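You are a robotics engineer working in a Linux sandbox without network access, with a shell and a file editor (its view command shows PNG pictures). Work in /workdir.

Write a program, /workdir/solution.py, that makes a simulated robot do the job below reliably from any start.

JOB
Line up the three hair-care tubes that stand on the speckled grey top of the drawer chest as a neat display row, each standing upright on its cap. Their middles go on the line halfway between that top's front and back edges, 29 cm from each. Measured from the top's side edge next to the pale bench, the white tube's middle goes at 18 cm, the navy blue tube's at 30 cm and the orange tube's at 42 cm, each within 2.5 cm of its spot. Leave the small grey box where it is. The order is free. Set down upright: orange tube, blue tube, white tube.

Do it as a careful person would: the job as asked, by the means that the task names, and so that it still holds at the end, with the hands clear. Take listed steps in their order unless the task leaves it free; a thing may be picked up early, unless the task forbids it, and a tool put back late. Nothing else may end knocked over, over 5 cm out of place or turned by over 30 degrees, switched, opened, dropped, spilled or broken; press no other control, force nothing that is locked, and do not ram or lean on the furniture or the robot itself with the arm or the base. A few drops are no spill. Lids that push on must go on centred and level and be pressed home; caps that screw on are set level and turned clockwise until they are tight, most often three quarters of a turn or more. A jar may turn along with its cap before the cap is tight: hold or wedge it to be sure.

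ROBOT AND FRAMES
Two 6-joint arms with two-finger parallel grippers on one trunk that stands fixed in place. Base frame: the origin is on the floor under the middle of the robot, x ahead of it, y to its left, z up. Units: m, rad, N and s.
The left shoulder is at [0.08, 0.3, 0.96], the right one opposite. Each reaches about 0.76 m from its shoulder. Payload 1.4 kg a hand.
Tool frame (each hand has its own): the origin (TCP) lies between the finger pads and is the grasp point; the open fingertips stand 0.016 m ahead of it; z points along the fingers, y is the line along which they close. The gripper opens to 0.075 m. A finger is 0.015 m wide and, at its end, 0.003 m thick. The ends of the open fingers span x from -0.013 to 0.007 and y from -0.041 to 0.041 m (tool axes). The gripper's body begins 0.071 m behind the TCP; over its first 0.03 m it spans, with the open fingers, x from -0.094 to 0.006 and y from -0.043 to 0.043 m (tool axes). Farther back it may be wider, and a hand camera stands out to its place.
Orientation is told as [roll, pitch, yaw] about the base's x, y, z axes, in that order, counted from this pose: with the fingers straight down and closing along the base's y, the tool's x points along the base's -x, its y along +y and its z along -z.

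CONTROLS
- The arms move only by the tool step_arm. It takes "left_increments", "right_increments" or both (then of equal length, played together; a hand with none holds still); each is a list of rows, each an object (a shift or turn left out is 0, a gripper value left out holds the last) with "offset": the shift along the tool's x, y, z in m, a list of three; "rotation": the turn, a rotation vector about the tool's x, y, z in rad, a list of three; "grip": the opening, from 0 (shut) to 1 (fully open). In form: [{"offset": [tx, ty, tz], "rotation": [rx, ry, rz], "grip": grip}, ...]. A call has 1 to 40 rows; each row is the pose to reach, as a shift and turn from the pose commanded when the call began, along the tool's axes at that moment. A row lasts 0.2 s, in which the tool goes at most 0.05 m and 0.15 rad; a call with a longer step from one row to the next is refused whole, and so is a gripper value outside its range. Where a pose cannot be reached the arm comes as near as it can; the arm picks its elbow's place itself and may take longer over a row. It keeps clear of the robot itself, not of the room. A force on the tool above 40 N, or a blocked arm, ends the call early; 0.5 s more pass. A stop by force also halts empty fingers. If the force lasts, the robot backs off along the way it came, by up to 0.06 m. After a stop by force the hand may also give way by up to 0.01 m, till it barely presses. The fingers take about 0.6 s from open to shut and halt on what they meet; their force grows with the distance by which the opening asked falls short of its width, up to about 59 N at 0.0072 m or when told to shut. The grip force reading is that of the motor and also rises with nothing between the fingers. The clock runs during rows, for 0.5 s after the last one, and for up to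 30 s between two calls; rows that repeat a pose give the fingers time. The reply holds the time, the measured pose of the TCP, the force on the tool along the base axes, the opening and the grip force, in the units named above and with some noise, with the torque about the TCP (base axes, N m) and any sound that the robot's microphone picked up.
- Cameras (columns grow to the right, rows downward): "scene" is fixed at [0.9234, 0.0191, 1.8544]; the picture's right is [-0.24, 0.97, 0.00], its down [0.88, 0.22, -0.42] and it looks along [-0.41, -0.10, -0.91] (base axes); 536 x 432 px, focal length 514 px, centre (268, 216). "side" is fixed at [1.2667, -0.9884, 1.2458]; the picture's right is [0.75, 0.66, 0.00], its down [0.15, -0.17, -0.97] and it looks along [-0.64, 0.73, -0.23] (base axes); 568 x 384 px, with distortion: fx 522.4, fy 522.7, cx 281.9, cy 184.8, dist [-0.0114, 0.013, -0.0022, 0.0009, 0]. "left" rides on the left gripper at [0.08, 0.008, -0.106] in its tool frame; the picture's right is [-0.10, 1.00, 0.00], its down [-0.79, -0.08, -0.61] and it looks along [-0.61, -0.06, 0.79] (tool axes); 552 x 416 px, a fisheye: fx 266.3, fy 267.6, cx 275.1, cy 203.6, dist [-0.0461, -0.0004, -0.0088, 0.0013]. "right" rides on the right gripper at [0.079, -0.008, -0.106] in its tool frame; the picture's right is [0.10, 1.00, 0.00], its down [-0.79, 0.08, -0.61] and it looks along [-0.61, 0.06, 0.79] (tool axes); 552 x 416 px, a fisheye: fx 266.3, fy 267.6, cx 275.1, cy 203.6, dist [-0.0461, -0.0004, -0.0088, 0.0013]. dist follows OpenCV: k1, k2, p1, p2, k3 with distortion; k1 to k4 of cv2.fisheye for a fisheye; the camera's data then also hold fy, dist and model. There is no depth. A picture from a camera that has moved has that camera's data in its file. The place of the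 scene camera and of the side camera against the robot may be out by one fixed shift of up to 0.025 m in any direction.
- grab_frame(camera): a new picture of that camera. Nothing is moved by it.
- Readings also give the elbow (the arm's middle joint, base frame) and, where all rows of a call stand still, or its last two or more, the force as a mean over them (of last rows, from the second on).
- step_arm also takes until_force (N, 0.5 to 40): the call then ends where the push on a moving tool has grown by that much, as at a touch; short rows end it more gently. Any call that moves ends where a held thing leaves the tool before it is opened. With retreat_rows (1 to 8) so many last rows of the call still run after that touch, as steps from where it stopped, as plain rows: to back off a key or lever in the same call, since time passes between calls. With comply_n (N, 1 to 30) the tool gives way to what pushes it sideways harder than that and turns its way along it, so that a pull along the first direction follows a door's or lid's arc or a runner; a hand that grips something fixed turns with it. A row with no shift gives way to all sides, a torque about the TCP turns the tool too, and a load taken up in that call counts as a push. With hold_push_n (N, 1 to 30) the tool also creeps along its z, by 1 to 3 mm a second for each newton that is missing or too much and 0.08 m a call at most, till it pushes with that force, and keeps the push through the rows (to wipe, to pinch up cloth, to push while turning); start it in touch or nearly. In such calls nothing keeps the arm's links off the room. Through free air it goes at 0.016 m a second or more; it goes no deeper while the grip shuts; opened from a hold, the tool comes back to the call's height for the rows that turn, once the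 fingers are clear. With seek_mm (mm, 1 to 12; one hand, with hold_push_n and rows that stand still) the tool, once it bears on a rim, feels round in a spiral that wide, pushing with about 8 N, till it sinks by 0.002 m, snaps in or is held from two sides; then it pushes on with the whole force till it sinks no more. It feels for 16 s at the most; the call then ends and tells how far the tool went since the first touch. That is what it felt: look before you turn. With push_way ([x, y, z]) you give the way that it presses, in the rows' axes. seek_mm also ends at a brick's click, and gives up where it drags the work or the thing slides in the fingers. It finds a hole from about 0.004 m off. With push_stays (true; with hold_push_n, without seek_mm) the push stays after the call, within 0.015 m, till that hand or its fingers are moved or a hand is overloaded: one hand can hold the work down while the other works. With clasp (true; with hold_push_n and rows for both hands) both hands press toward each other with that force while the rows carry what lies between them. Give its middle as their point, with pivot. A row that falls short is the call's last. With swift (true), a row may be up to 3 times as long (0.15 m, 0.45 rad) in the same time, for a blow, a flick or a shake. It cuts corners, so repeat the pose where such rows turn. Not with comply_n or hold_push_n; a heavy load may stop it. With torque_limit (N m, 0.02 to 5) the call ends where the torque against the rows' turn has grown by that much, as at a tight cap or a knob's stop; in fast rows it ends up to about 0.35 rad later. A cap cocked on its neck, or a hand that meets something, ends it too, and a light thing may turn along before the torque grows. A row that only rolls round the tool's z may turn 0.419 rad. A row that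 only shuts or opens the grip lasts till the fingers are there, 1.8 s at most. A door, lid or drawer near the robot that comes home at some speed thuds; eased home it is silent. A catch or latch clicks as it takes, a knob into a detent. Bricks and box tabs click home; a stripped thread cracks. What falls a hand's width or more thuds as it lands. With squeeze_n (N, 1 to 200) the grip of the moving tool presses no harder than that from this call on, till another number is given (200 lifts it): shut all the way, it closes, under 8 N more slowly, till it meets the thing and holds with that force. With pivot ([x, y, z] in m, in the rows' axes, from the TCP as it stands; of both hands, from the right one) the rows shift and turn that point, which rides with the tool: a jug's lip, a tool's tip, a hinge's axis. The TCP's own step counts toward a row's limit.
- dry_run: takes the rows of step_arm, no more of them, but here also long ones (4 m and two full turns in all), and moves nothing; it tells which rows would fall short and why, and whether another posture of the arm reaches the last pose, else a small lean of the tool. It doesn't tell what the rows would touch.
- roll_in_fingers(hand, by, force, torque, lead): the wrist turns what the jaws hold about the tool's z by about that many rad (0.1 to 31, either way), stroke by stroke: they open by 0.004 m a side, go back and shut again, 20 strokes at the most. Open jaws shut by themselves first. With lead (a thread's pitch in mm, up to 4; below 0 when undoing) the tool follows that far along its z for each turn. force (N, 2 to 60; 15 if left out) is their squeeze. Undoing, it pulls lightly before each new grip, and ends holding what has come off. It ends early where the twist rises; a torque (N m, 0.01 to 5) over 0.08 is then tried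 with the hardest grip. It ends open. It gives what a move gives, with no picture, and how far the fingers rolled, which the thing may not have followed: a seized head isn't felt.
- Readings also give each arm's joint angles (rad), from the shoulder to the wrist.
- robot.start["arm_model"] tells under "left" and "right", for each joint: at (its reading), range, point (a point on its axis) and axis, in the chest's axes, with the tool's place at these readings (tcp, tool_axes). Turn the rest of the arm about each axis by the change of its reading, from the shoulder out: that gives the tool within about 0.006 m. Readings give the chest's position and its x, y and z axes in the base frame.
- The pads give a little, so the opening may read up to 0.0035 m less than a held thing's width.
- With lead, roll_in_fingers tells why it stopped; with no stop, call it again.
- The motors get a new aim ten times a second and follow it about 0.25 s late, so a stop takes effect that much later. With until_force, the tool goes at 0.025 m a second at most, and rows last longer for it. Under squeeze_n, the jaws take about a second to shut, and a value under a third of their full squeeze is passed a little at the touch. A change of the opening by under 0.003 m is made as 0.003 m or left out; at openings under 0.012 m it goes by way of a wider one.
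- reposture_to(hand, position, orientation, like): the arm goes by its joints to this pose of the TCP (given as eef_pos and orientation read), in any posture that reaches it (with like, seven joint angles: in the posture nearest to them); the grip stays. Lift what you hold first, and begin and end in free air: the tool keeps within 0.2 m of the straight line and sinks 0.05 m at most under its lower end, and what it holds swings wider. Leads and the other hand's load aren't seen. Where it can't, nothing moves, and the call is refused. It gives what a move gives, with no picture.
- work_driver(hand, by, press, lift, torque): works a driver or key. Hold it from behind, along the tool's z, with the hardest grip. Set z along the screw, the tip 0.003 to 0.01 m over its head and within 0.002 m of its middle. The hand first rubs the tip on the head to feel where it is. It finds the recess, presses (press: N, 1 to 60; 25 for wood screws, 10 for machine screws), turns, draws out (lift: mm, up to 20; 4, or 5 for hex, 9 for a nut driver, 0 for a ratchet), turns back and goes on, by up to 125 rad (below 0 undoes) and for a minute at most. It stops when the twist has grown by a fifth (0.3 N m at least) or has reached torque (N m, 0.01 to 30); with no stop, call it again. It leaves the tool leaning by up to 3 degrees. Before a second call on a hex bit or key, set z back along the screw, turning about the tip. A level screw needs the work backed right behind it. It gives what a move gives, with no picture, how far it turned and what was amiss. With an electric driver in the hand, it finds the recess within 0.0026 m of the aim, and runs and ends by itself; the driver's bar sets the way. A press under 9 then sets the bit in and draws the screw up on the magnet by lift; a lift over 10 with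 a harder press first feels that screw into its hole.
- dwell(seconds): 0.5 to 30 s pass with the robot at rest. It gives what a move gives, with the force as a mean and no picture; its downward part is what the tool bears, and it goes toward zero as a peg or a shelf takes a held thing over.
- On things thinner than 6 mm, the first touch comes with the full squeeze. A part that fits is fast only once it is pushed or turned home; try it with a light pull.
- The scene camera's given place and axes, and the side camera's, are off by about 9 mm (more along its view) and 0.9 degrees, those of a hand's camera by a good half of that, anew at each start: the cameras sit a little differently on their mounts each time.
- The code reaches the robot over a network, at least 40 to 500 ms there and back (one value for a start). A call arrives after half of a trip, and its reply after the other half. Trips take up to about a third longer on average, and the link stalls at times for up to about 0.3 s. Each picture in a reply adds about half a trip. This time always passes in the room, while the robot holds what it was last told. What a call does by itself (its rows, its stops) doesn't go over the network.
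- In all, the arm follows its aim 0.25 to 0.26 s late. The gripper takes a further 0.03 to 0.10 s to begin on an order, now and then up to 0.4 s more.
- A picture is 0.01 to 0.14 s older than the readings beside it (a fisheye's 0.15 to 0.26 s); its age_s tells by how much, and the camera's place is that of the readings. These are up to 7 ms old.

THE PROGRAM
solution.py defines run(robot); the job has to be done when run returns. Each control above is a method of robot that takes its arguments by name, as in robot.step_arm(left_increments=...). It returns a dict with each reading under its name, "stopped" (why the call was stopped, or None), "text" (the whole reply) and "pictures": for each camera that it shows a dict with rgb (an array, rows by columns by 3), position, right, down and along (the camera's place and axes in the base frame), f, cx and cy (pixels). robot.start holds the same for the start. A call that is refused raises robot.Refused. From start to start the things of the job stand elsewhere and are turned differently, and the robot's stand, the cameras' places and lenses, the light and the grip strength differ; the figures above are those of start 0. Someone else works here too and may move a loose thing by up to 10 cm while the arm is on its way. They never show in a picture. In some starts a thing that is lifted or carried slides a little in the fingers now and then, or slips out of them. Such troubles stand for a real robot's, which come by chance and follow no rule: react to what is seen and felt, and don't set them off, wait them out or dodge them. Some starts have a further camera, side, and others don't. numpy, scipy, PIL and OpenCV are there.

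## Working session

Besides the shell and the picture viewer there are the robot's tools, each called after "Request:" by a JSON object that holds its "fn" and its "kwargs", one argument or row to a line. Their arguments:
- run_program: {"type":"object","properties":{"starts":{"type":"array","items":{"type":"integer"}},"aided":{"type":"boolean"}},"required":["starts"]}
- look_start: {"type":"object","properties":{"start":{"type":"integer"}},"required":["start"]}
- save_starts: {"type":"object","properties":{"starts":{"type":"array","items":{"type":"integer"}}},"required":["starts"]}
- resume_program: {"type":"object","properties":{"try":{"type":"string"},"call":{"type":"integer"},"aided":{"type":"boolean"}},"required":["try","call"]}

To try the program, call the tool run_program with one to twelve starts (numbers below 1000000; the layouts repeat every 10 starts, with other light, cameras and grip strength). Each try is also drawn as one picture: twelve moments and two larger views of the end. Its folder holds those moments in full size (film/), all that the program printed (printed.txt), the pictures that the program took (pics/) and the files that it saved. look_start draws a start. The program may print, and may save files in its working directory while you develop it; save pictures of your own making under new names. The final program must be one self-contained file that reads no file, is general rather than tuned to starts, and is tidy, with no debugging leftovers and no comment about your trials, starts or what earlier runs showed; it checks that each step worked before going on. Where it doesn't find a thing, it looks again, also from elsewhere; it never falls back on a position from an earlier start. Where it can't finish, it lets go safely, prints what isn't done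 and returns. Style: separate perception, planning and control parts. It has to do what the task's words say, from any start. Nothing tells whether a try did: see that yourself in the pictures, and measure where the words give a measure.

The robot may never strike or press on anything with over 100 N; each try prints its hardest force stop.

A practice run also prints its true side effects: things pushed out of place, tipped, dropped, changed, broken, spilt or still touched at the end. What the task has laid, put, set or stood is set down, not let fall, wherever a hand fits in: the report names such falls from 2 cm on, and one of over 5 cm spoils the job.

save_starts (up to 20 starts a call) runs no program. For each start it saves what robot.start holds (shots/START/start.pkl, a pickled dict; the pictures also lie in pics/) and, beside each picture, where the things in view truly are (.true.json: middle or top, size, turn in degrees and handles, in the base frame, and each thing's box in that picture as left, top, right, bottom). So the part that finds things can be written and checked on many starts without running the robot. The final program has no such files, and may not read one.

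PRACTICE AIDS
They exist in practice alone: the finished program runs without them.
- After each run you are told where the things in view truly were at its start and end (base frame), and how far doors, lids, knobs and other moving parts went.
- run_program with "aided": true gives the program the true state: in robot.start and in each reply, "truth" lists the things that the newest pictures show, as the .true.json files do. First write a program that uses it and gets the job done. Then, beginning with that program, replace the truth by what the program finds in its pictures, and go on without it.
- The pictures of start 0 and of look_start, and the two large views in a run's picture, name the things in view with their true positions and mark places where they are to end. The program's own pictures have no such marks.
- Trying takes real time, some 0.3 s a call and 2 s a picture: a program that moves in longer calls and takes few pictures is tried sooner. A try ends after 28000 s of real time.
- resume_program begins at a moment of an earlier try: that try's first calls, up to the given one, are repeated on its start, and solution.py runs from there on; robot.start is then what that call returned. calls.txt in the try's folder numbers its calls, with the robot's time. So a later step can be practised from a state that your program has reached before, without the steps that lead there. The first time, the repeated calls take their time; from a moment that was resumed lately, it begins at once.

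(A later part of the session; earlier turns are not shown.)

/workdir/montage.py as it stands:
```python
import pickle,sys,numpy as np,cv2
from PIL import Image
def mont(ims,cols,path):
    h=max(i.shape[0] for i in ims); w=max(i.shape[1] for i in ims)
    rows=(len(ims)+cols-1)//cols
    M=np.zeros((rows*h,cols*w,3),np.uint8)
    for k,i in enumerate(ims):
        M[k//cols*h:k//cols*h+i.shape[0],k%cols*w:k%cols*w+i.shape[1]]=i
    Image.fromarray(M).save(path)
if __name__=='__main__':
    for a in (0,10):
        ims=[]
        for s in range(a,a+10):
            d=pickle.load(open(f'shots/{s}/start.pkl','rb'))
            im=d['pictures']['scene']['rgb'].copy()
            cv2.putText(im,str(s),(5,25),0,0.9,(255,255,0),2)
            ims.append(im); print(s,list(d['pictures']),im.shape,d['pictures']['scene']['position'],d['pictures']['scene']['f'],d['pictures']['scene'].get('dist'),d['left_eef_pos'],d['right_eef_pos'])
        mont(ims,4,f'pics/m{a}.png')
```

View /workdir/pics/side.png

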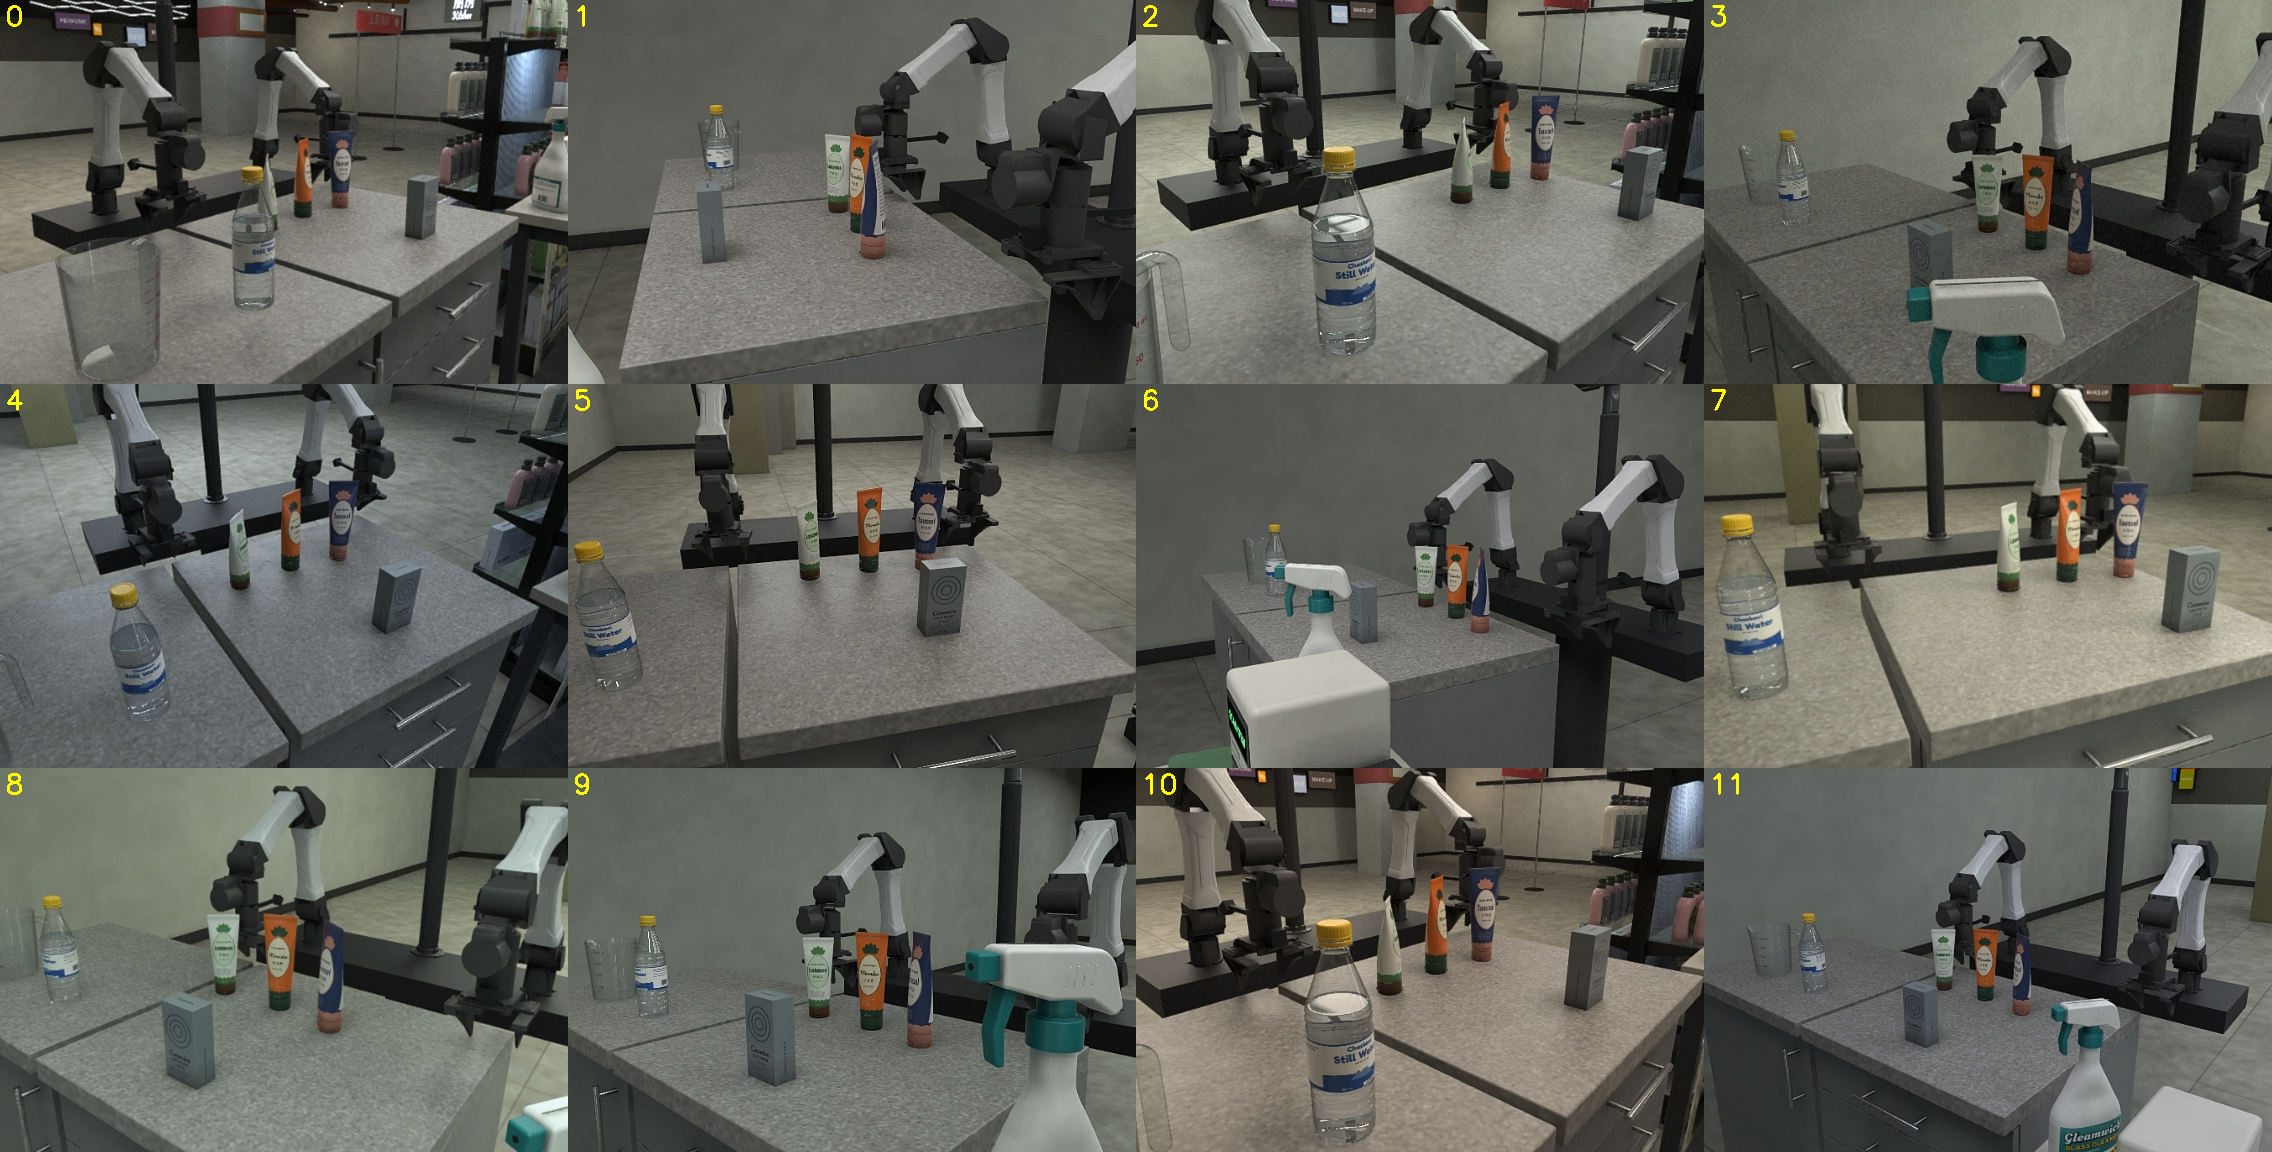

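View /workdir/pics/z.png

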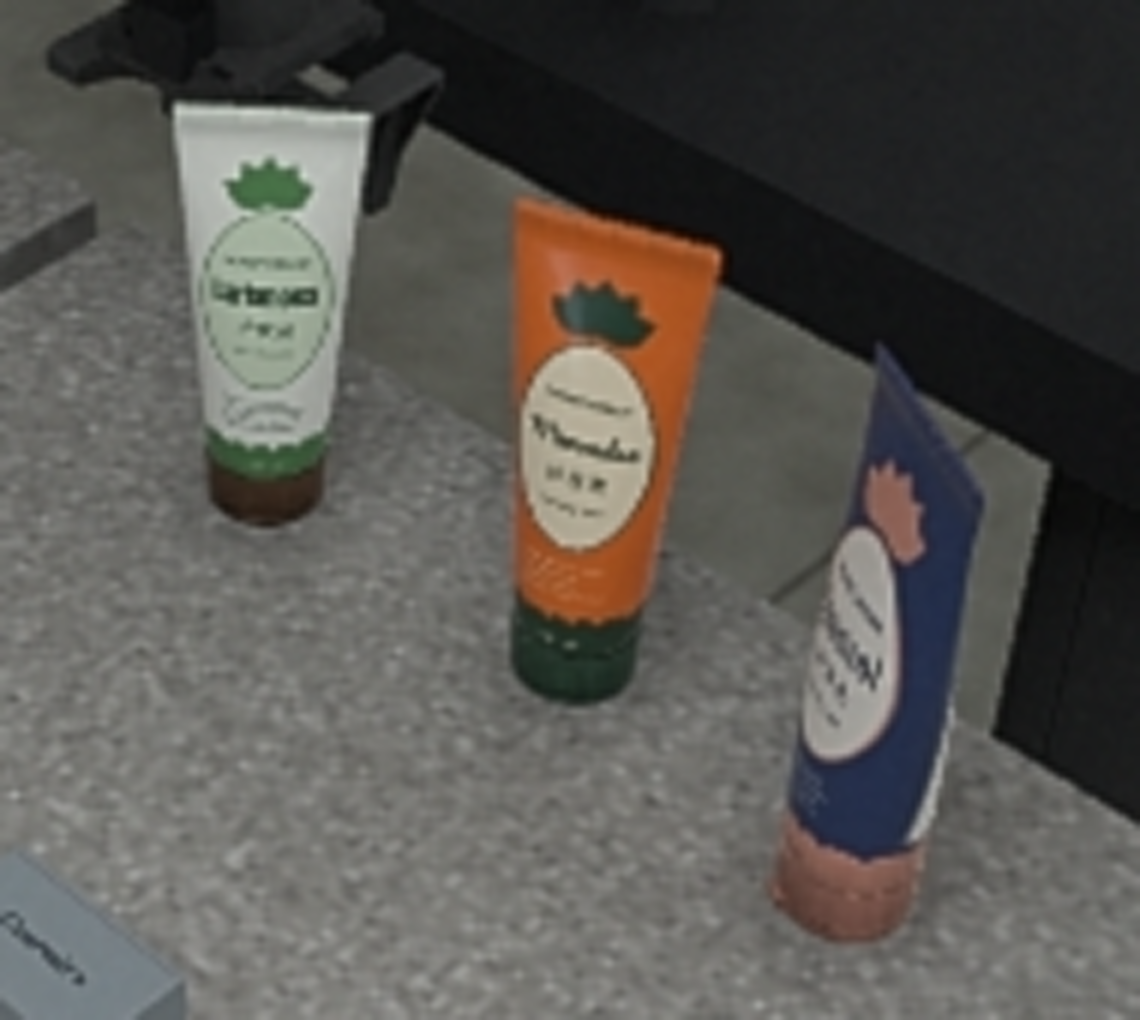

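Request:
{"fn": "look_start", "kwargs": {
  "start": 9
}}

```text
clock: 0.0
left_eef_pos: [0.3059, 0.3003, 0.8852]
left_orientation: [-0.005, -0.003, 0.0]
left_wrist_force: [-0.7, -0.3, 0.1]
left_ft_torque: [0.0, 0.02, -0.02]
left_width: 0.075
left_grasp_force: 0.1
left_joint angles: [-0.005, 0.138, 0.0, 2.063, 0.937, 1.566, -0.003]
left_elbow: [0.116, 0.3, 1.2221]
right_eef_pos: [0.3065, -0.3004, 0.8846]
right_orientation: [0.007, -0.005, 0.0]
right_wrist_force: [-0.1, -0.9, 0.9]
right_ft_torque: [0.0, 0.01, 0.01]
right_width: 0.075
right_grasp_force: 0.1
right_joint angles: [-0.005, 0.138, 0.0, 2.065, 0.934, 1.564, -0.005]
right_elbow: [0.1161, -0.3, 1.221]
chest position: [0.0001, -0.0001, 0.96]
chest axes: [[1.0, 0.0, 0.0], [0.0, 1.0, 0.0], [0.0, 0.0, 1.0]]
pictures: runs/002_start9/pics/000_scene.png, runs/002_start9/pics/000_right.png, runs/002_start9/pics/000_left.png, runs/002_start9/pics/000_side.png
```

View /workdir/runs/002_start9/pics/000_scene.png

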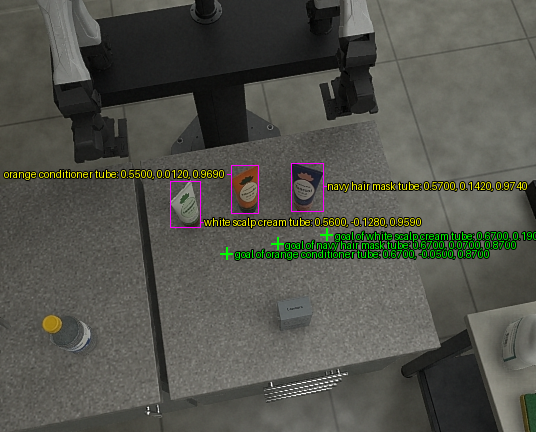

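```bash
cd /workdir; mkdir -p dev; cat > dev/kin.py <<'E'
import numpy as np
from scipy.spatial.transform import Rotation as Rot
DOWN=np.diag([-1.,1.,-1.])
def rotm(v): return Rot.from_rotvec(v).as_matrix()
def rotv(R): return Rot.from_matrix(R).as_rotvec()
def from_rpy(o): return Rot.from_euler('xyz',o).as_matrix()@DOWN
def tool(yaw,pitch,roll=0): return rotm([0,0,yaw])@rotm([0,-pitch,0])@DOWN@rotm([0,0,roll])
class Arm:
    def __init__(s,m,chest):
        k=[i for i,a in enumerate(m['axis']) if np.linalg.norm(a)>.5]; s.k=k
        s.ax=np.array([m['axis'][i] for i in k]); s.ax/=np.linalg.norm(s.ax,axis=1)[:,None]
        s.pt=np.array([m['point'][i] for i in k])+chest
        s.at=np.array(m['at'])[k]; s.rng=np.array(m['range'])[k]
        s.p=np.array(m['tcp'])+chest; s.R=Rot.from_matrix(np.array(m['tool_axes']).T).as_matrix()
    def fk(s,q):
        R=np.eye(3);t=np.zeros(3);A=[];P=[]
        for a,p,d in zip(s.ax,s.pt,q-s.at):
            A.append(R@a);P.append(R@p+t)
            r=rotm(a*d); t=t+R@(p-r@p); R=R@r
        return R@s.p+t,R@s.R,np.array(A),np.array(P)
    def ik(s,p,R,q=None):
        q=s.at.copy() if q is None else q.copy()
        for i in range(60):
            pp,RR,A,P=s.fk(q)
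            e=np.r_[p-pp,.2*rotv(R@RR.T)]
            if np.linalg.norm(e)<1e-4: return q,True
            J=np.vstack([np.cross(A,pp-P).T,.2*A.T])
            d=J.T@np.linalg.solve(J@J.T+1e-4*np.eye(6),e)
            d*=min(1,.4/np.abs(d).max())
            q=np.clip(q+d,s.rng[:,0],s.rng[:,1])
        return q,False
E
cat > /tmp/t.py <<'E'
import sys; sys.path.insert(0,'/workdir/dev')
from kin import *
import pickle
d=pickle.load(open('shots/0/start.pkl','rb'))
np.set_printoptions(precision=2,suppress=True)
a=Arm(d['arm_model']['left'],np.array([0,0,.96]))
for z in (.92,.95,.98,1.02):
  for pitch in (20,30,40,50,60,70,80):
    ok=[]
    for r in np.arange(.2,.85,.01):
        q,g=a.ik(np.array([.06+r,.3,z]),tool(0,np.radians(pitch)))
        if g: ok.append((r,q))
    print(z,pitch,round(ok[0][0],2),round(ok[-1][0],2),ok[0][1],ok[-1][1])
E
python3 /tmp/t.py
cat > solution.py <<'E'
import sys,os,time,pickle
print(os.getcwd(),os.listdir('.'),os.path.exists('/workdir/dev/kin.py'))
sys.path.insert(0,'/workdir/dev')
import numpy as np
from kin import *
def run(robot):
    st=robot.start
    last=[st]
    log=[]
    def pose(h):
        return np.array(last[0][h+'_eef_pos']),from_rpy(last[0][h+'_orientation'])
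    def go(h,p,R,grip=None,**kw):
        p0,R0=pose(h)
        dp=R0.T@(np.array(p)-p0); dr=rotv(R0.T@R)
        n=int(max(1,np.ceil(np.linalg.norm(dp)/.03),np.ceil(np.linalg.norm(dr)/.1)))
        rows=[dict(offset=list(dp*(i+1)/n),rotation=list(dr*(i+1)/n)) for i in range(n)]
        if grip is not None:
            for r in rows: r['grip']=grip
        r=robot.step_arm(**{h+'_increments':rows},**kw); last[0]=r
        p1,R1=pose(h)
        print('go',h,np.round(p,3),'err',np.round(p1-p,4),np.round(np.degrees(rotv(R1@R.T)),1),r['stopped'],list(r['pictures']),r[h+'_wrist_force'],r['clock'])
        return r
    def snap(tag):
        for c in ('left','scene','side'):
            r=robot.grab_frame(camera=c); log.append((tag,c,r))
    p,R=pose('left')
    r=go('left',p+[0,0,.12],R); print(r['text']); print(r.keys())
    T=np.array([.52,.112]); b=np.array([.06,.3]); yaw=np.arctan2(*(T-b)[::-1]); u=np.array([np.cos(yaw),np.sin(yaw),0])
    R=tool(yaw,np.radians(55))
    G=np.r_[T,.95]
    for back,up in ((.18,.06),(.13,.02),(.08,0),(.05,0),(0,0)):
        go('left',G-u*back+[0,0,up],R); go('left',G-u*back+[0,0,up],R); snap(back)
    r=robot.step_arm(left_increments=[dict(grip=0)],squeeze_n=15); print(r['text']); last[0]=r
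    snap('shut')
    go('left',G+[0,0,.03],R); snap('lift')
    r=go('left',G+[0,0,-.01],R,until_force=4); print(r['text']); snap('down')
    r=robot.step_arm(left_increments=[dict(grip=1)]); print(r['text']); last[0]=r
    snap('open')
    go('left',G-u*.1,R); snap('back')
    print(log[-1][2]['text']); print(log[-1][2].keys()); print(log[-3][2]['truth'])
    pickle.dump(log,open('log.pkl','wb'))
E
```

```text
0.92 20 0.2 0.53 [ 0.   -0.43  2.4   0.83  1.57  0.  ] [0.   1.02 0.54 1.23 1.57 0.  ]
0.92 30 0.2 0.58 [ 0.   -0.62  2.53  0.71  1.57  0.  ] [0.   1.11 0.42 1.1  1.57 0.  ]
0.92 40 0.2 0.62 [ 0.   -0.82  2.66  0.6   1.57  0.  ] [0.   1.06 0.57 0.81 1.57 0.  ]
0.92 50 0.2 0.67 [ 0.   -1.04  2.79  0.52  1.57  0.  ] [0.   1.24 0.33 0.71 1.57 0.  ]
0.92 60 0.2 0.7 [ 0.   -1.3   2.92  0.47  1.57  0.  ] [0.   1.16 0.6  0.33 1.57 0.  ]
0.92 70 0.21 0.74 [ 0.   -1.51  3.05  0.38  1.57  0.  ] [0.   1.37 0.31 0.23 1.57 0.  ]
0.92 80 0.33 0.76 [ 0.   -0.2   3.02 -1.07  1.57  0.  ] [ 0.    1.37  0.47 -0.09  1.57  0.  ]
0.95 20 0.2 0.52 [ 0.   -0.44  2.28  0.95  1.57  0.  ] [0.   1.01 0.43 1.35 1.57 0.  ]
0.95 30 0.2 0.56 [ 0.   -0.62  2.41  0.83  1.57  0.  ] [0.   0.95 0.6  1.07 1.57 0.  ]
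0.95 40 0.2 0.61 [ 0.   -0.81  2.54  0.72  1.57  0.  ] [0.   1.02 0.53 0.89 1.57 0.  ]
0.95 50 0.2 0.66 [ 0.   -1.02  2.67  0.62  1.57  0.  ] [0.   1.18 0.33 0.77 1.57 0.  ]
0.95 60 0.2 0.7 [ 0.   -1.25  2.8   0.54  1.57  0.  ] [0.   1.23 0.35 0.52 1.57 0.  ]
0.95 70 0.2 0.73 [ 0.   -1.51  2.92  0.5   1.57  0.  ] [0.   1.22 0.5  0.2  1.57 0.  ]
0.95 80 0.29 0.75 [ 0.   -0.77  3.05 -0.54  1.57  0.  ] [ 0.    1.23  0.63 -0.12  1.57  0.  ]
0.98 20 0.2 0.5 [ 0.   -0.44  2.16  1.07  1.57  0.  ] [0.   0.89 0.53 1.37 1.57 0.  ]
0.98 30 0.2 0.55 [ 0.   -0.61  2.29  0.94  1.57  0.  ] [0.   0.95 0.47 1.2  1.57 0.  ]
0.98 40 0.2 0.6 [ 0.   -0.8   2.42  0.82  1.57  0.  ] [0.   1.02 0.4  1.02 1.57 0.  ]
0.98 50 0.2 0.64 [ 0.   -0.99  2.55  0.71  1.57  0.  ] [0.   0.98 0.58 0.7  1.57 0.  ]
0.98 60 0.2 0.69 [ 0.   -1.19  2.68  0.61  1.57  0.  ] [0.   1.17 0.34 0.58 1.57 0.  ]
0.98 70 0.2 0.72 [ 0.   -1.42  2.81  0.53  1.57  0.  ] [0.   1.13 0.56 0.23 1.57 0.  ]
0.98 80 0.22 0.75 [ 0.   -1.52  2.96  0.31  1.57  0.  ] [0.   1.23 0.5  0.01 1.57 0.  ]
1.02 20 0.2 0.47 [ 0.   -0.41  1.99  1.22  1.57  0.  ] [0.   0.76 0.6  1.43 1.57 0.  ]
1.02 30 0.2 0.52 [ 0.   -0.58  2.11  1.09  1.57  0.  ] [0.   0.8  0.58 1.24 1.57 0.  ]
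1.02 40 0.2 0.57 [ 0.   -0.75  2.24  0.95  1.57  0.  ] [0.   0.83 0.59 1.02 1.57 0.  ]
1.02 50 0.2 0.62 [ 0.   -0.93  2.37  0.82  1.57  0.  ] [0.   0.89 0.58 0.79 1.57 0.  ]
1.02 60 0.2 0.67 [ 0.   -1.11  2.51  0.7   1.57  0.  ] [0.   1.01 0.48 0.6  1.57 0.  ]
1.02 70 0.2 0.71 [ 0.   -1.31  2.65  0.58  1.57  0.  ] [0.   1.1  0.46 0.36 1.57 0.  ]
1.02 80 0.2 0.74 [ 0.   -1.52  2.78  0.49  1.57  0.  ] [0.   1.16 0.5  0.09 1.57 0.  ]
```

Request:
{"fn": "run_program", "kwargs": {
  "starts": [0],
  "aided": true
}}

```text
start 0: the program ran to its end; ended at 24 s after 46 calls; force stops 0; side effects: none; picture: runs/003_start0/film.png
truly, at the start (base frame, m): orange conditioner tube middle [0.5, -0.018, 0.969], turned 110.0 degrees; supply chest worktop top [0.62, 0.02, 0.87], turned 90.0 degrees; navy hair mask tube middle [0.52, 0.112, 0.974], turned 60.0 degrees; white scalp cream tube middle [0.51, -0.158, 0.959], turned 130.0 degrees; scalp cream flip lid middle [0.51, -0.158, 0.873], turned to -0.0 degrees (shut 0.0, open 150.0); hair mask flip lid middle [0.52, 0.112, 0.873], turned to -0.0 degrees (shut 0.0, open 150.0); conditioner flip lid middle [0.5, -0.018, 0.873], turned to -0.0 degrees (shut 0.0, open 150.0)
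truly, at the end (base frame, m): orange conditioner tube middle [0.5, -0.018, 0.969], turned 110.0 degrees; supply chest worktop top [0.62, 0.02, 0.87], turned 90.0 degrees; navy hair mask tube middle [0.52, 0.111, 0.974], turned 64.0 degrees; white scalp cream tube middle [0.51, -0.158, 0.959], turned 130.0 degrees; hair mask flip lid middle [0.521, 0.111, 0.873], turned to -0.0 degrees (shut 0.0, open 150.0); conditioner flip lid middle [0.5, -0.018, 0.873], turned to -0.0 degrees (shut 0.0, open 150.0); scalp cream flip lid middle [0.51, -0.158, 0.873], turned to -0.0 degrees (shut 0.0, open 150.0); top supply chest drawer middle [0.686, 0.02, 0.744], slid to 0.0 (shut 0.0, open 0.445); grey hair balm box middle [0.79, 0.032, 0.934], turned 90.0 degrees
truly, parts that move: scalp cream flip lid turns from 0 (shut) to 150 (open) degrees: -0 at the start, -0 to -0 on the way, -0 at the end; hair mask flip lid turns from 0 (shut) to 150 (open) degrees: -0 at the start, -0 to -0 on the way, -0 at the end; conditioner flip lid turns from 0 (shut) to 150 (open) degrees: -0 at the start, -0 to -0 on the way, -0 at the end; top supply chest drawer slides from 0 (shut) to 445 (open) mm: 0 at the start, 0 to 0 on the way, 0 at the end; second supply chest drawer slides from 0 (shut) to 445 (open) mm: 0 at the start, 0 to 0 on the way, 0 at the end
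0.002, -1.0, -0.391]
left_wrist_force: [0.7, -0.2, -0.7]
left_mean force: [2.16, -1.06, -0.34]
left_ft_torque: [0.02, 0.11, 0.0]
left_width: 0.075
left_grasp_force: 0.0
left_joint angles: [0.389, 0.265, 0.0, 1.909, -0.031, 1.571, -0.002]
left_elbow: [0.1421, 0.2659, 1.2151]
right_eef_pos: [0.3065, -0.3004, 0.8847]
right_orientation: [0.007, -0.005, -0.002]
right_wrist_force: [0.2, 0.4, -0.1]
right_mean force: [-0.03, 0.1, 0.04]
right_ft_torque: [0.03, 0.02, 0.05]
right_width: 0.075
right_grasp_force: 0.0
right_joint angles: [-0.005, 0.138, 0.0, 2.066, 0.934, 1.564, -0.003]
right_elbow: [0.1159, -0.3, 1.222]
left joints allow a turn about the tool's z of: [2.094, -2.094]
chest position: [0.0, -0.0001, 0.96]
chest axes: [[1.0, 0.0, 0.0], [0.0, 1.0, 0.0], [0.0, 0.0, 1.0]]
go left [0.427 0.15  0.95 ] err [ 0.0078 -0.0025  0.0058] [-0.8 -1.9 -0.2] None [] [6.3, -2.7, -0.1] 23.5
taken
dict_keys(['stopped', 'text', 'taken', 'truth', 'pictures'])
[{'name': 'orange conditioner tube', 'centre': [0.5, -0.018, 0.969], 'size': [0.067, 0.045, 0.183], 'yaw': 110.0, 'tilt': 0, 'foot_top_z': [0.877, 1.06]}, {'name': 'supply chest worktop', 'top': [0.62, 0.02, 0.87], 'size': [0.592, 0.56], 'yaw': 90.0}, {'name': 'navy hair mask tube', 'centre': [0.52, 0.111, 0.974], 'size': [0.07, 0.045, 0.193], 'yaw': 64.0, 'tilt': 0, 'foot_top_z': [0.877, 1.07]}, {'name': 'white scalp cream tube', 'centre': [0.51, -0.158, 0.959], 'size': [0.066, 0.045, 0.163], 'yaw': 130.0, 'tilt': 0, 'foot_top_z': [0.877, 1.04]}, {'name': 'hair mask flip lid', 'centre': [0.521, 0.111, 0.873], 'handles': [[0.542, 0.101, 0.875]], 'moves': 'turns', 'axis': [0.43, 0.9, 0.0], 'pivot': [0.5, 0.121, 0.877], 'now': -0.0, 'shut_open': [0.0, 150.0]}, {'name': 'conditioner flip lid', 'centre': [0.5, -0.018, 0.873], 'handles': [[0.522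, -0.01, 0.875]], 'moves': 'turns', 'axis': [-0.34, 0.94, 0.0], 'pivot': [0.479, -0.026, 0.877], 'now': -0.0, 'shut_open': [0.0, 150.0]}, {'name': 'scalp cream flip lid', 'centre': [0.51, -0.158, 0.873], 'handles': [[0.528, -0.143, 0.875]], 'moves': 'turns', 'axis': [-0.64, 0.77, 0.0], 'pivot': [0.493, -0.173, 0.877], 'now': -0.0, 'shut_open': [0.0, 150.0]}, {'name': 'top supply chest drawer', 'centre': [0.686, 0.02, 0.744], 'handles': [[0.918, 0.02, 0.761]], 'moves': 'slides', 'axis': [1.0, 0.0, 0.0], 'now': 0.0, 'shut_open': [0.0, 0.445]}, {'name': 'grey hair balm box', 'centre': [0.79, 0.032, 0.934], 'size': [0.066, 0.04, 0.128], 'yaw': 90.0, 'tilt': 0, 'foot_top_z': [0.87, 0.998]}]
```

```bash
cd /workdir/runs/003_start0; ls -la . pics | head -60; cut -c1-220 printed.txt | grep -v '^right_\|^chest' | head -90; head -20 calls.txt | cut -c1-200
```

```text
.:
total 21176
drwxr-xr-x 4 agent agent     4096 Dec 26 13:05 .
drwxr-xr-x 4 agent agent     4096 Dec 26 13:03 ..
-rw-r--r-- 1 agent agent      913 Jan  1  1970 calls.txt
drwxr-xr-x 2 agent agent     4096 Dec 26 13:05 film
-rw-r--r-- 1 agent agent  1198447 Jan  1  1970 film.png
-rw-r--r-- 1 agent agent 20447243 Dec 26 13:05 log.pkl
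drwxr-xr-x 2 agent agent     4096 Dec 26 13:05 pics
-rw-r--r-- 1 agent agent     6845 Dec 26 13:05 printed.txt
-rw-r--r-- 1 agent agent     1972 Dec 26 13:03 solution.py

pics:
total 11580
drwxr-xr-x 2 agent agent   4096 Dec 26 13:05 .
drwxr-xr-x 4 agent agent   4096 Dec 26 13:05 ..
-rw-r--r-- 1 agent agent    278 Jan  1  1970 000_left.json
-rw-r--r-- 1 agent agent 352465 Jan  1  1970 000_left.png
-rw-r--r-- 1 agent agent    275 Jan  1  1970 000_right.json
-rw-r--r-- 1 agent agent 283610 Jan  1  1970 000_right.png
-rw-r--r-- 1 agent agent    195 Jan  1  1970 000_scene.json
-rw-r--r-- 1 agent agent 356677 Jan  1  1970 000_scene.png
-rw-r--r-- 1 agent agent    274 Jan  1  1970 000_side.json
-rw-r--r-- 1 agent agent 325058 Jan  1  1970 000_side.png
-rw-r--r-- 1 agent agent    275 Jan  1  1970 005_left.json
-rw-r--r-- 1 agent agent 347627 Jan  1  1970 005_left.png
-rw-r--r-- 1 agent agent    195 Jan  1  1970 006_scene.json
-rw-r--r-- 1 agent agent 356326 Jan  1  1970 006_scene.png
-rw-r--r-- 1 agent agent    274 Jan  1  1970 007_side.json
-rw-r--r-- 1 agent agent 325121 Jan  1  1970 007_side.png
-rw-r--r-- 1 agent agent    274 Jan  1  1970 010_left.json
-rw-r--r-- 1 agent agent 349753 Jan  1  1970 010_left.png
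-rw-r--r-- 1 agent agent    195 Jan  1  1970 011_scene.json
-rw-r--r-- 1 agent agent 357355 Jan  1  1970 011_scene.png
-rw-r--r-- 1 agent agent    274 Jan  1  1970 012_side.json
-rw-r--r-- 1 agent agent 324880 Jan  1  1970 012_side.png
-rw-r--r-- 1 agent agent    274 Jan  1  1970 015_left.json
-rw-r--r-- 1 agent agent 346221 Jan  1  1970 015_left.png
-rw-r--r-- 1 agent agent    195 Jan  1  1970 016_scene.json
-rw-r--r-- 1 agent agent 358017 Jan  1  1970 016_scene.png
-rw-r--r-- 1 agent agent    272 Jan  1  1970 017_side.json
-rw-r--r-- 1 agent agent 324442 Jan  1  1970 017_side.png
-rw-r--r-- 1 agent agent    277 Jan  1  1970 020_left.json
-rw-r--r-- 1 agent agent 347936 Jan  1  1970 020_left.png
-rw-r--r-- 1 agent agent    195 Jan  1  1970 021_scene.json
-rw-r--r-- 1 agent agent 358143 Jan  1  1970 021_scene.png
-rw-r--r-- 1 agent agent    273 Jan  1  1970 022_side.json
-rw-r--r-- 1 agent agent 324854 Jan  1  1970 022_side.png
-rw-r--r-- 1 agent agent    276 Jan  1  1970 025_left.json
-rw-r--r-- 1 agent agent 350454 Jan  1  1970 025_left.png
-rw-r--r-- 1 agent agent    194 Jan  1  1970 026_scene.json
-rw-r--r-- 1 agent agent 358293 Jan  1  1970 026_scene.png
-rw-r--r-- 1 agent agent    274 Jan  1  1970 027_side.json
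-rw-r--r-- 1 agent agent 324769 Jan  1  1970 027_side.png
-rw-r--r-- 1 agent agent    277 Jan  1  1970 029_left.json
-rw-r--r-- 1 agent agent 349776 Jan  1  1970 029_left.png
-rw-r--r-- 1 agent agent    195 Jan  1  1970 030_scene.json
-rw-r--r-- 1 agent agent 358268 Jan  1  1970 030_scene.png
-rw-r--r-- 1 agent agent    274 Jan  1  1970 031_side.json
-rw-r--r-- 1 agent agent 325020 Jan  1  1970 031_side.png
/workdir/runs/003_start0 ['.link', 'solution.py', 'printed.txt', 'pics'] True
go left [0.306 0.299 1.005] err [-0.0006 -0.0006 -0.0005] [ 0.   0.3 -0. ] None [] [-3.2, -1.0, -3.3] 1.6
clock: 1.6
left_eef_pos: [0.305, 0.2988, 1.0042]
left_orientation: [-0.005, 0.005, -0.003]
left_wrist_force: [-3.2, -1.0, -3.3]
left_ft_torque: [0.0, -0.02, 0.0]
left_width: 0.075
left_grasp_force: 0.1
left_joint angles: [0.002, 0.072, 0.0, 1.656, 1.419, 1.566, -0.002]
left_elbow: [0.099, 0.3, 1.223]
left joints allow a turn about the tool's z of: [2.094, -2.094]
dict_keys(['stopped', 'text', 'clock', 'left_eef_pos', 'left_orientation', 'left_wrist_force', 'left_ft_torque', 'left_width', 'left_grasp_force', 'left_joint angles', 'left_elbow', 'right_eef_pos', 'right_orientation', 
go left [0.353 0.18  1.01 ] err [0.0003 0.0015 0.    ] [-0.3  0.   0.2] None [] [0.9, 0.7, 0.1] 4.4
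go left [0.353 0.18  1.01 ] err [-0.0001  0.0006 -0.0001] [-0.  -0.1 -0.3] None [] [0.1, 0.8, 1.1] 5.2
go left [0.4   0.161 0.97 ] err [-0.0012 -0.001   0.0024] [ 0.2 -0.3  0.1] None [] [-2.1, 3.0, 0.0] 6.9
go left [0.4   0.161 0.97 ] err [-0.0006 -0.0006 -0.0017] [0.3 0.3 0.1] None [] [-1.6, -0.8, 1.2] 7.7
go left [0.446 0.142 0.95 ] err [-0.0035  0.003  -0.0044] [0.1 0.4 0.2] None [] [-5.7, 1.6, -0.5] 9.3
go left [0.446 0.142 0.95 ] err [ 0.0028 -0.0014  0.0028] [-0.3 -0.4 -0. ] None [] [-3.5, 1.1, -0.8] 10.1
go left [0.474 0.131 0.95 ] err [-0.0008  0.0006 -0.0014] [-0.1  0.  -0. ] None [] [-4.6, 0.8, -0.6] 11.4
go left [0.474 0.131 0.95 ] err [ 0.0012 -0.0003  0.0008] [-0.2 -0.2 -0. ] None [] [-3.8, 1.1, -1.2] 12.2
go left [0.52  0.112 0.95 ] err [-0.0001 -0.0008  0.0038] [-0.1 -0.5  0. ] None [] [-5.6, 1.6, -0.7] 13.7
go left [0.52  0.112 0.95 ] err [ 0.0005 -0.0019  0.0017] [ 0.1 -0.  -0.2] None [] [-0.6, -0.1, 1.4] 14.5
clock: 17.0
left_eef_pos: [0.5211, 0.1112, 0.9512]
left_orientation: [0.002, -0.955, -0.391]
left_wrist_force: [-0.5, 0.7, 1.7]
left_mean force: [-2.45, 0.62, -0.14]
left_ft_torque: [0.0, 0.04, 0.06]
left_width: 0.0603
left_grasp_force: 11.3
left_joint angles: [0.389, 0.274, 0.0, 1.894, 0.019, 1.571, -0.002]
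left_elbow: [0.1449, 0.265, 1.2138]
left joints allow a turn about the tool's z of: [2.094, -2.094]
go left [0.52  0.112 0.98 ] err [-0.0085  0.004  -0.0266] [ 1.7  3.9 -0.1] None [] [-0.4, -0.2, -6.4] 18.3
go left [0.52  0.112 0.94 ] err [-0.0001 -0.0011  0.012 ] [-0.  -0.2 -0.2] None [] [-0.2, 0.0, 0.2] 20.1
clock: 20.1
left_eef_pos: [0.5199, 0.1109, 0.952]
left_orientation: [0.002, -0.963, -0.393]
left_wrist_force: [-0.2, 0.0, 0.2]
left_ft_torque: [0.0, 0.06, -0.01]
left_width: 0.0603
left_grasp_force: 11.6
left_joint angles: [0.391, 0.265, 0.0, 1.909, 0.005, 1.571, -0.002]
left_elbow: [0.1421, 0.2659, 1.2151]
left joints allow a turn about the tool's z of: [2.094, -2.094]
clock: 21.6
left_eef_pos: [0.5256, 0.109, 0.9582]
left_orientation: [0.002, -1.0, -0.391]
left_wrist_force: [0.7, -0.2, -0.7]
left_mean force: [2.16, -1.06, -0.34]
left_ft_torque: [0.02, 0.11, 0.0]
left_width: 0.075
left_grasp_force: 0.0
left_joint angles: [0.389, 0.265, 0.0, 1.909, -0.031, 1.571, -0.002]
left_elbow: [0.1421, 0.2659, 1.2151]
left joints allow a turn about the tool's z of: [2.094, -2.094]
go left [0.427 0.15  0.95 ] err [ 0.0078 -0.0025  0.0058] [-0.8 -1.9 -0.2] None [] [6.3, -2.7, -0.1] 23.5
taken
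dict_keys(['stopped', 'text', 'taken', 'truth', 'pictures'])
[{'name': 'orange conditioner tube', 'centre': [0.5, -0.018, 0.969], 'size': [0.067, 0.045, 0.183], 'yaw': 110.0, 'tilt': 0, 'foot_top_z': [0.877, 1.06]}, {'name': 'supply chest worktop', 'top': [0.62, 0.02, 0.87], 'size
1 1.6 s step_arm
2 4.4 s step_arm
3 5.2 s step_arm
4 5.3 s grab_frame
5 5.5 s grab_frame
6 5.7 s grab_frame
7 6.9 s step_arm
8 7.7 s step_arm
9 7.8 s grab_frame
10 8.1 s grab_frame
11 8.2 s grab_frame
12 9.3 s step_arm
13 10.1 s step_arm
14 10.2 s grab_frame
15 10.4 s grab_frame
16 10.5 s grab_frame
17 11.4 s step_arm
18 12.2 s step_arm
19 12.3 s grab_frame
20 12.5 s grab_frame
```

View /workdir/runs/003_start0/film.png

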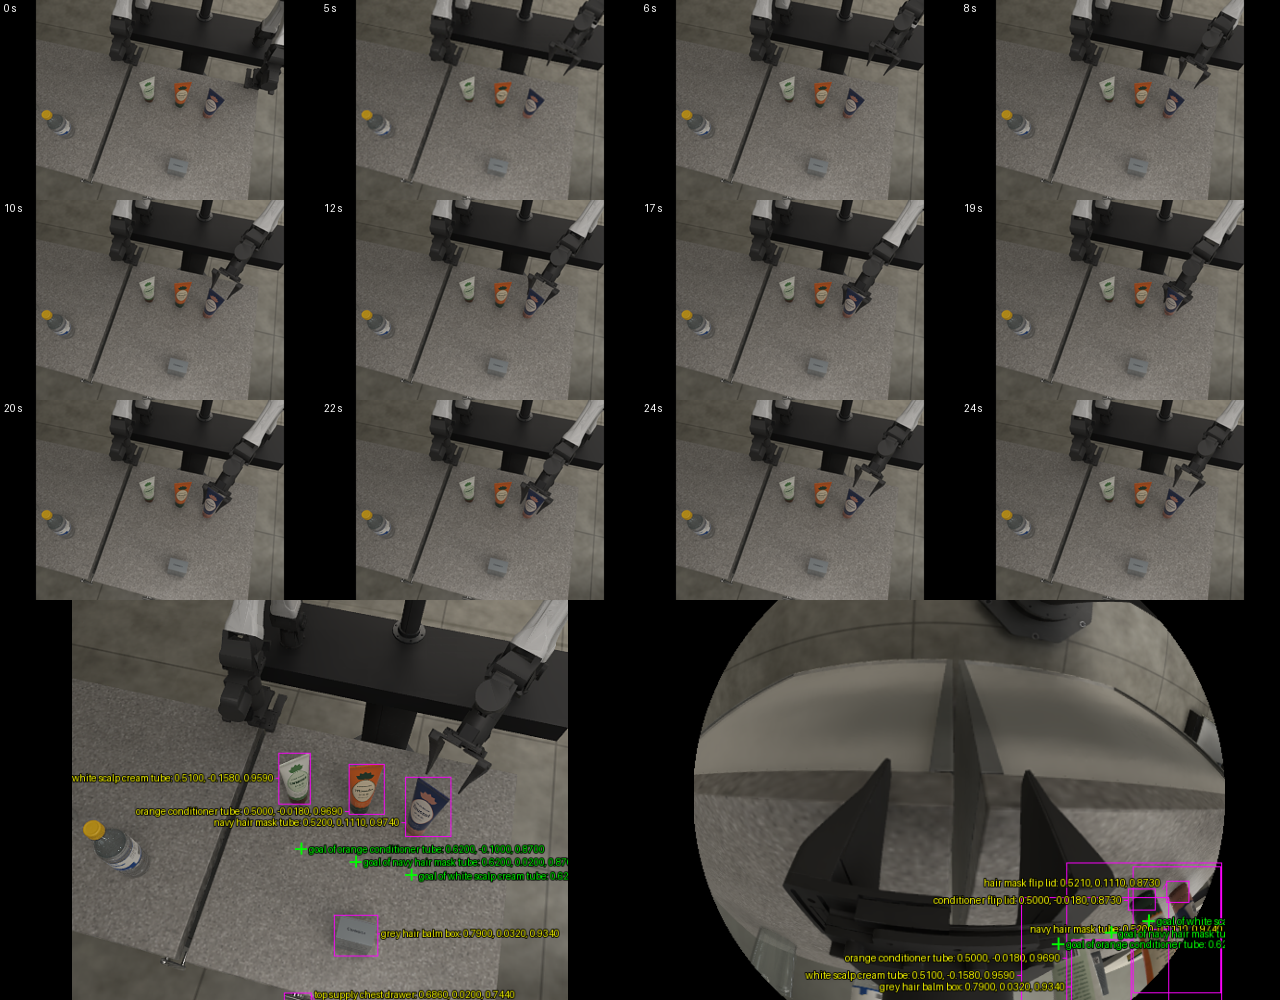

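```bash
cd /workdir; python3 -c "
import pickle,cv2,numpy as np
from montage import mont
L=pickle.load(open('runs/003_start0/log.pkl','rb'))
ims=[]
for tag,c,r in L:
    if c=='left':
        im=r['pictures'][c]['rgb'][::-1,::-1].copy(); cv2.putText(im,str(tag),(5,25),0,0.9,(255,255,0),2); ims.append(im)
mont(ims[:9],3,'pics/a.png')
ims=[]
for tag,c,r in L:
    if c=='side' and tag in (0,'shut','lift','down','open','back'):
        im=cv2.resize(r['pictures'][c]['rgb'][30:230,250:420],None,fx=3,fy=3,interpolation=cv2.INTER_CUBIC); cv2.putText(im,str(tag),(5,25),0,0.9,(255,255,0),2); ims.append(im)
mont(ims,3,'pics/b.png')
for tag,c,r in L:
    if c=='left': print(tag,[(t['centre'],t['tilt'],t['yaw'],t.get('box')) for t in r['truth'] if 'navy' in t['name']])
"
```

```text
0.18 [([0.52, 0.112, 0.974], 0, 60.0, None)]
0.13 [([0.52, 0.112, 0.974], 0, 60.0, None)]
0.08 [([0.52, 0.112, 0.974], 0, 60.0, None)]
0.05 [([0.52, 0.112, 0.974], 0, 60.0, None)]
0 [([0.521, 0.111, 0.974], 1, 60.0, None)]
shut [([0.518, 0.108, 0.974], 2, 65.0, None)]
lift [([0.511, 0.111, 0.975], 4, 64.0, None)]
down [([0.518, 0.108, 0.974], 2, 64.0, None)]
open [([0.52, 0.111, 0.974], 0, 64.0, None)]
back [([0.52, 0.111, 0.974], 0, 64.0, None)]
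```

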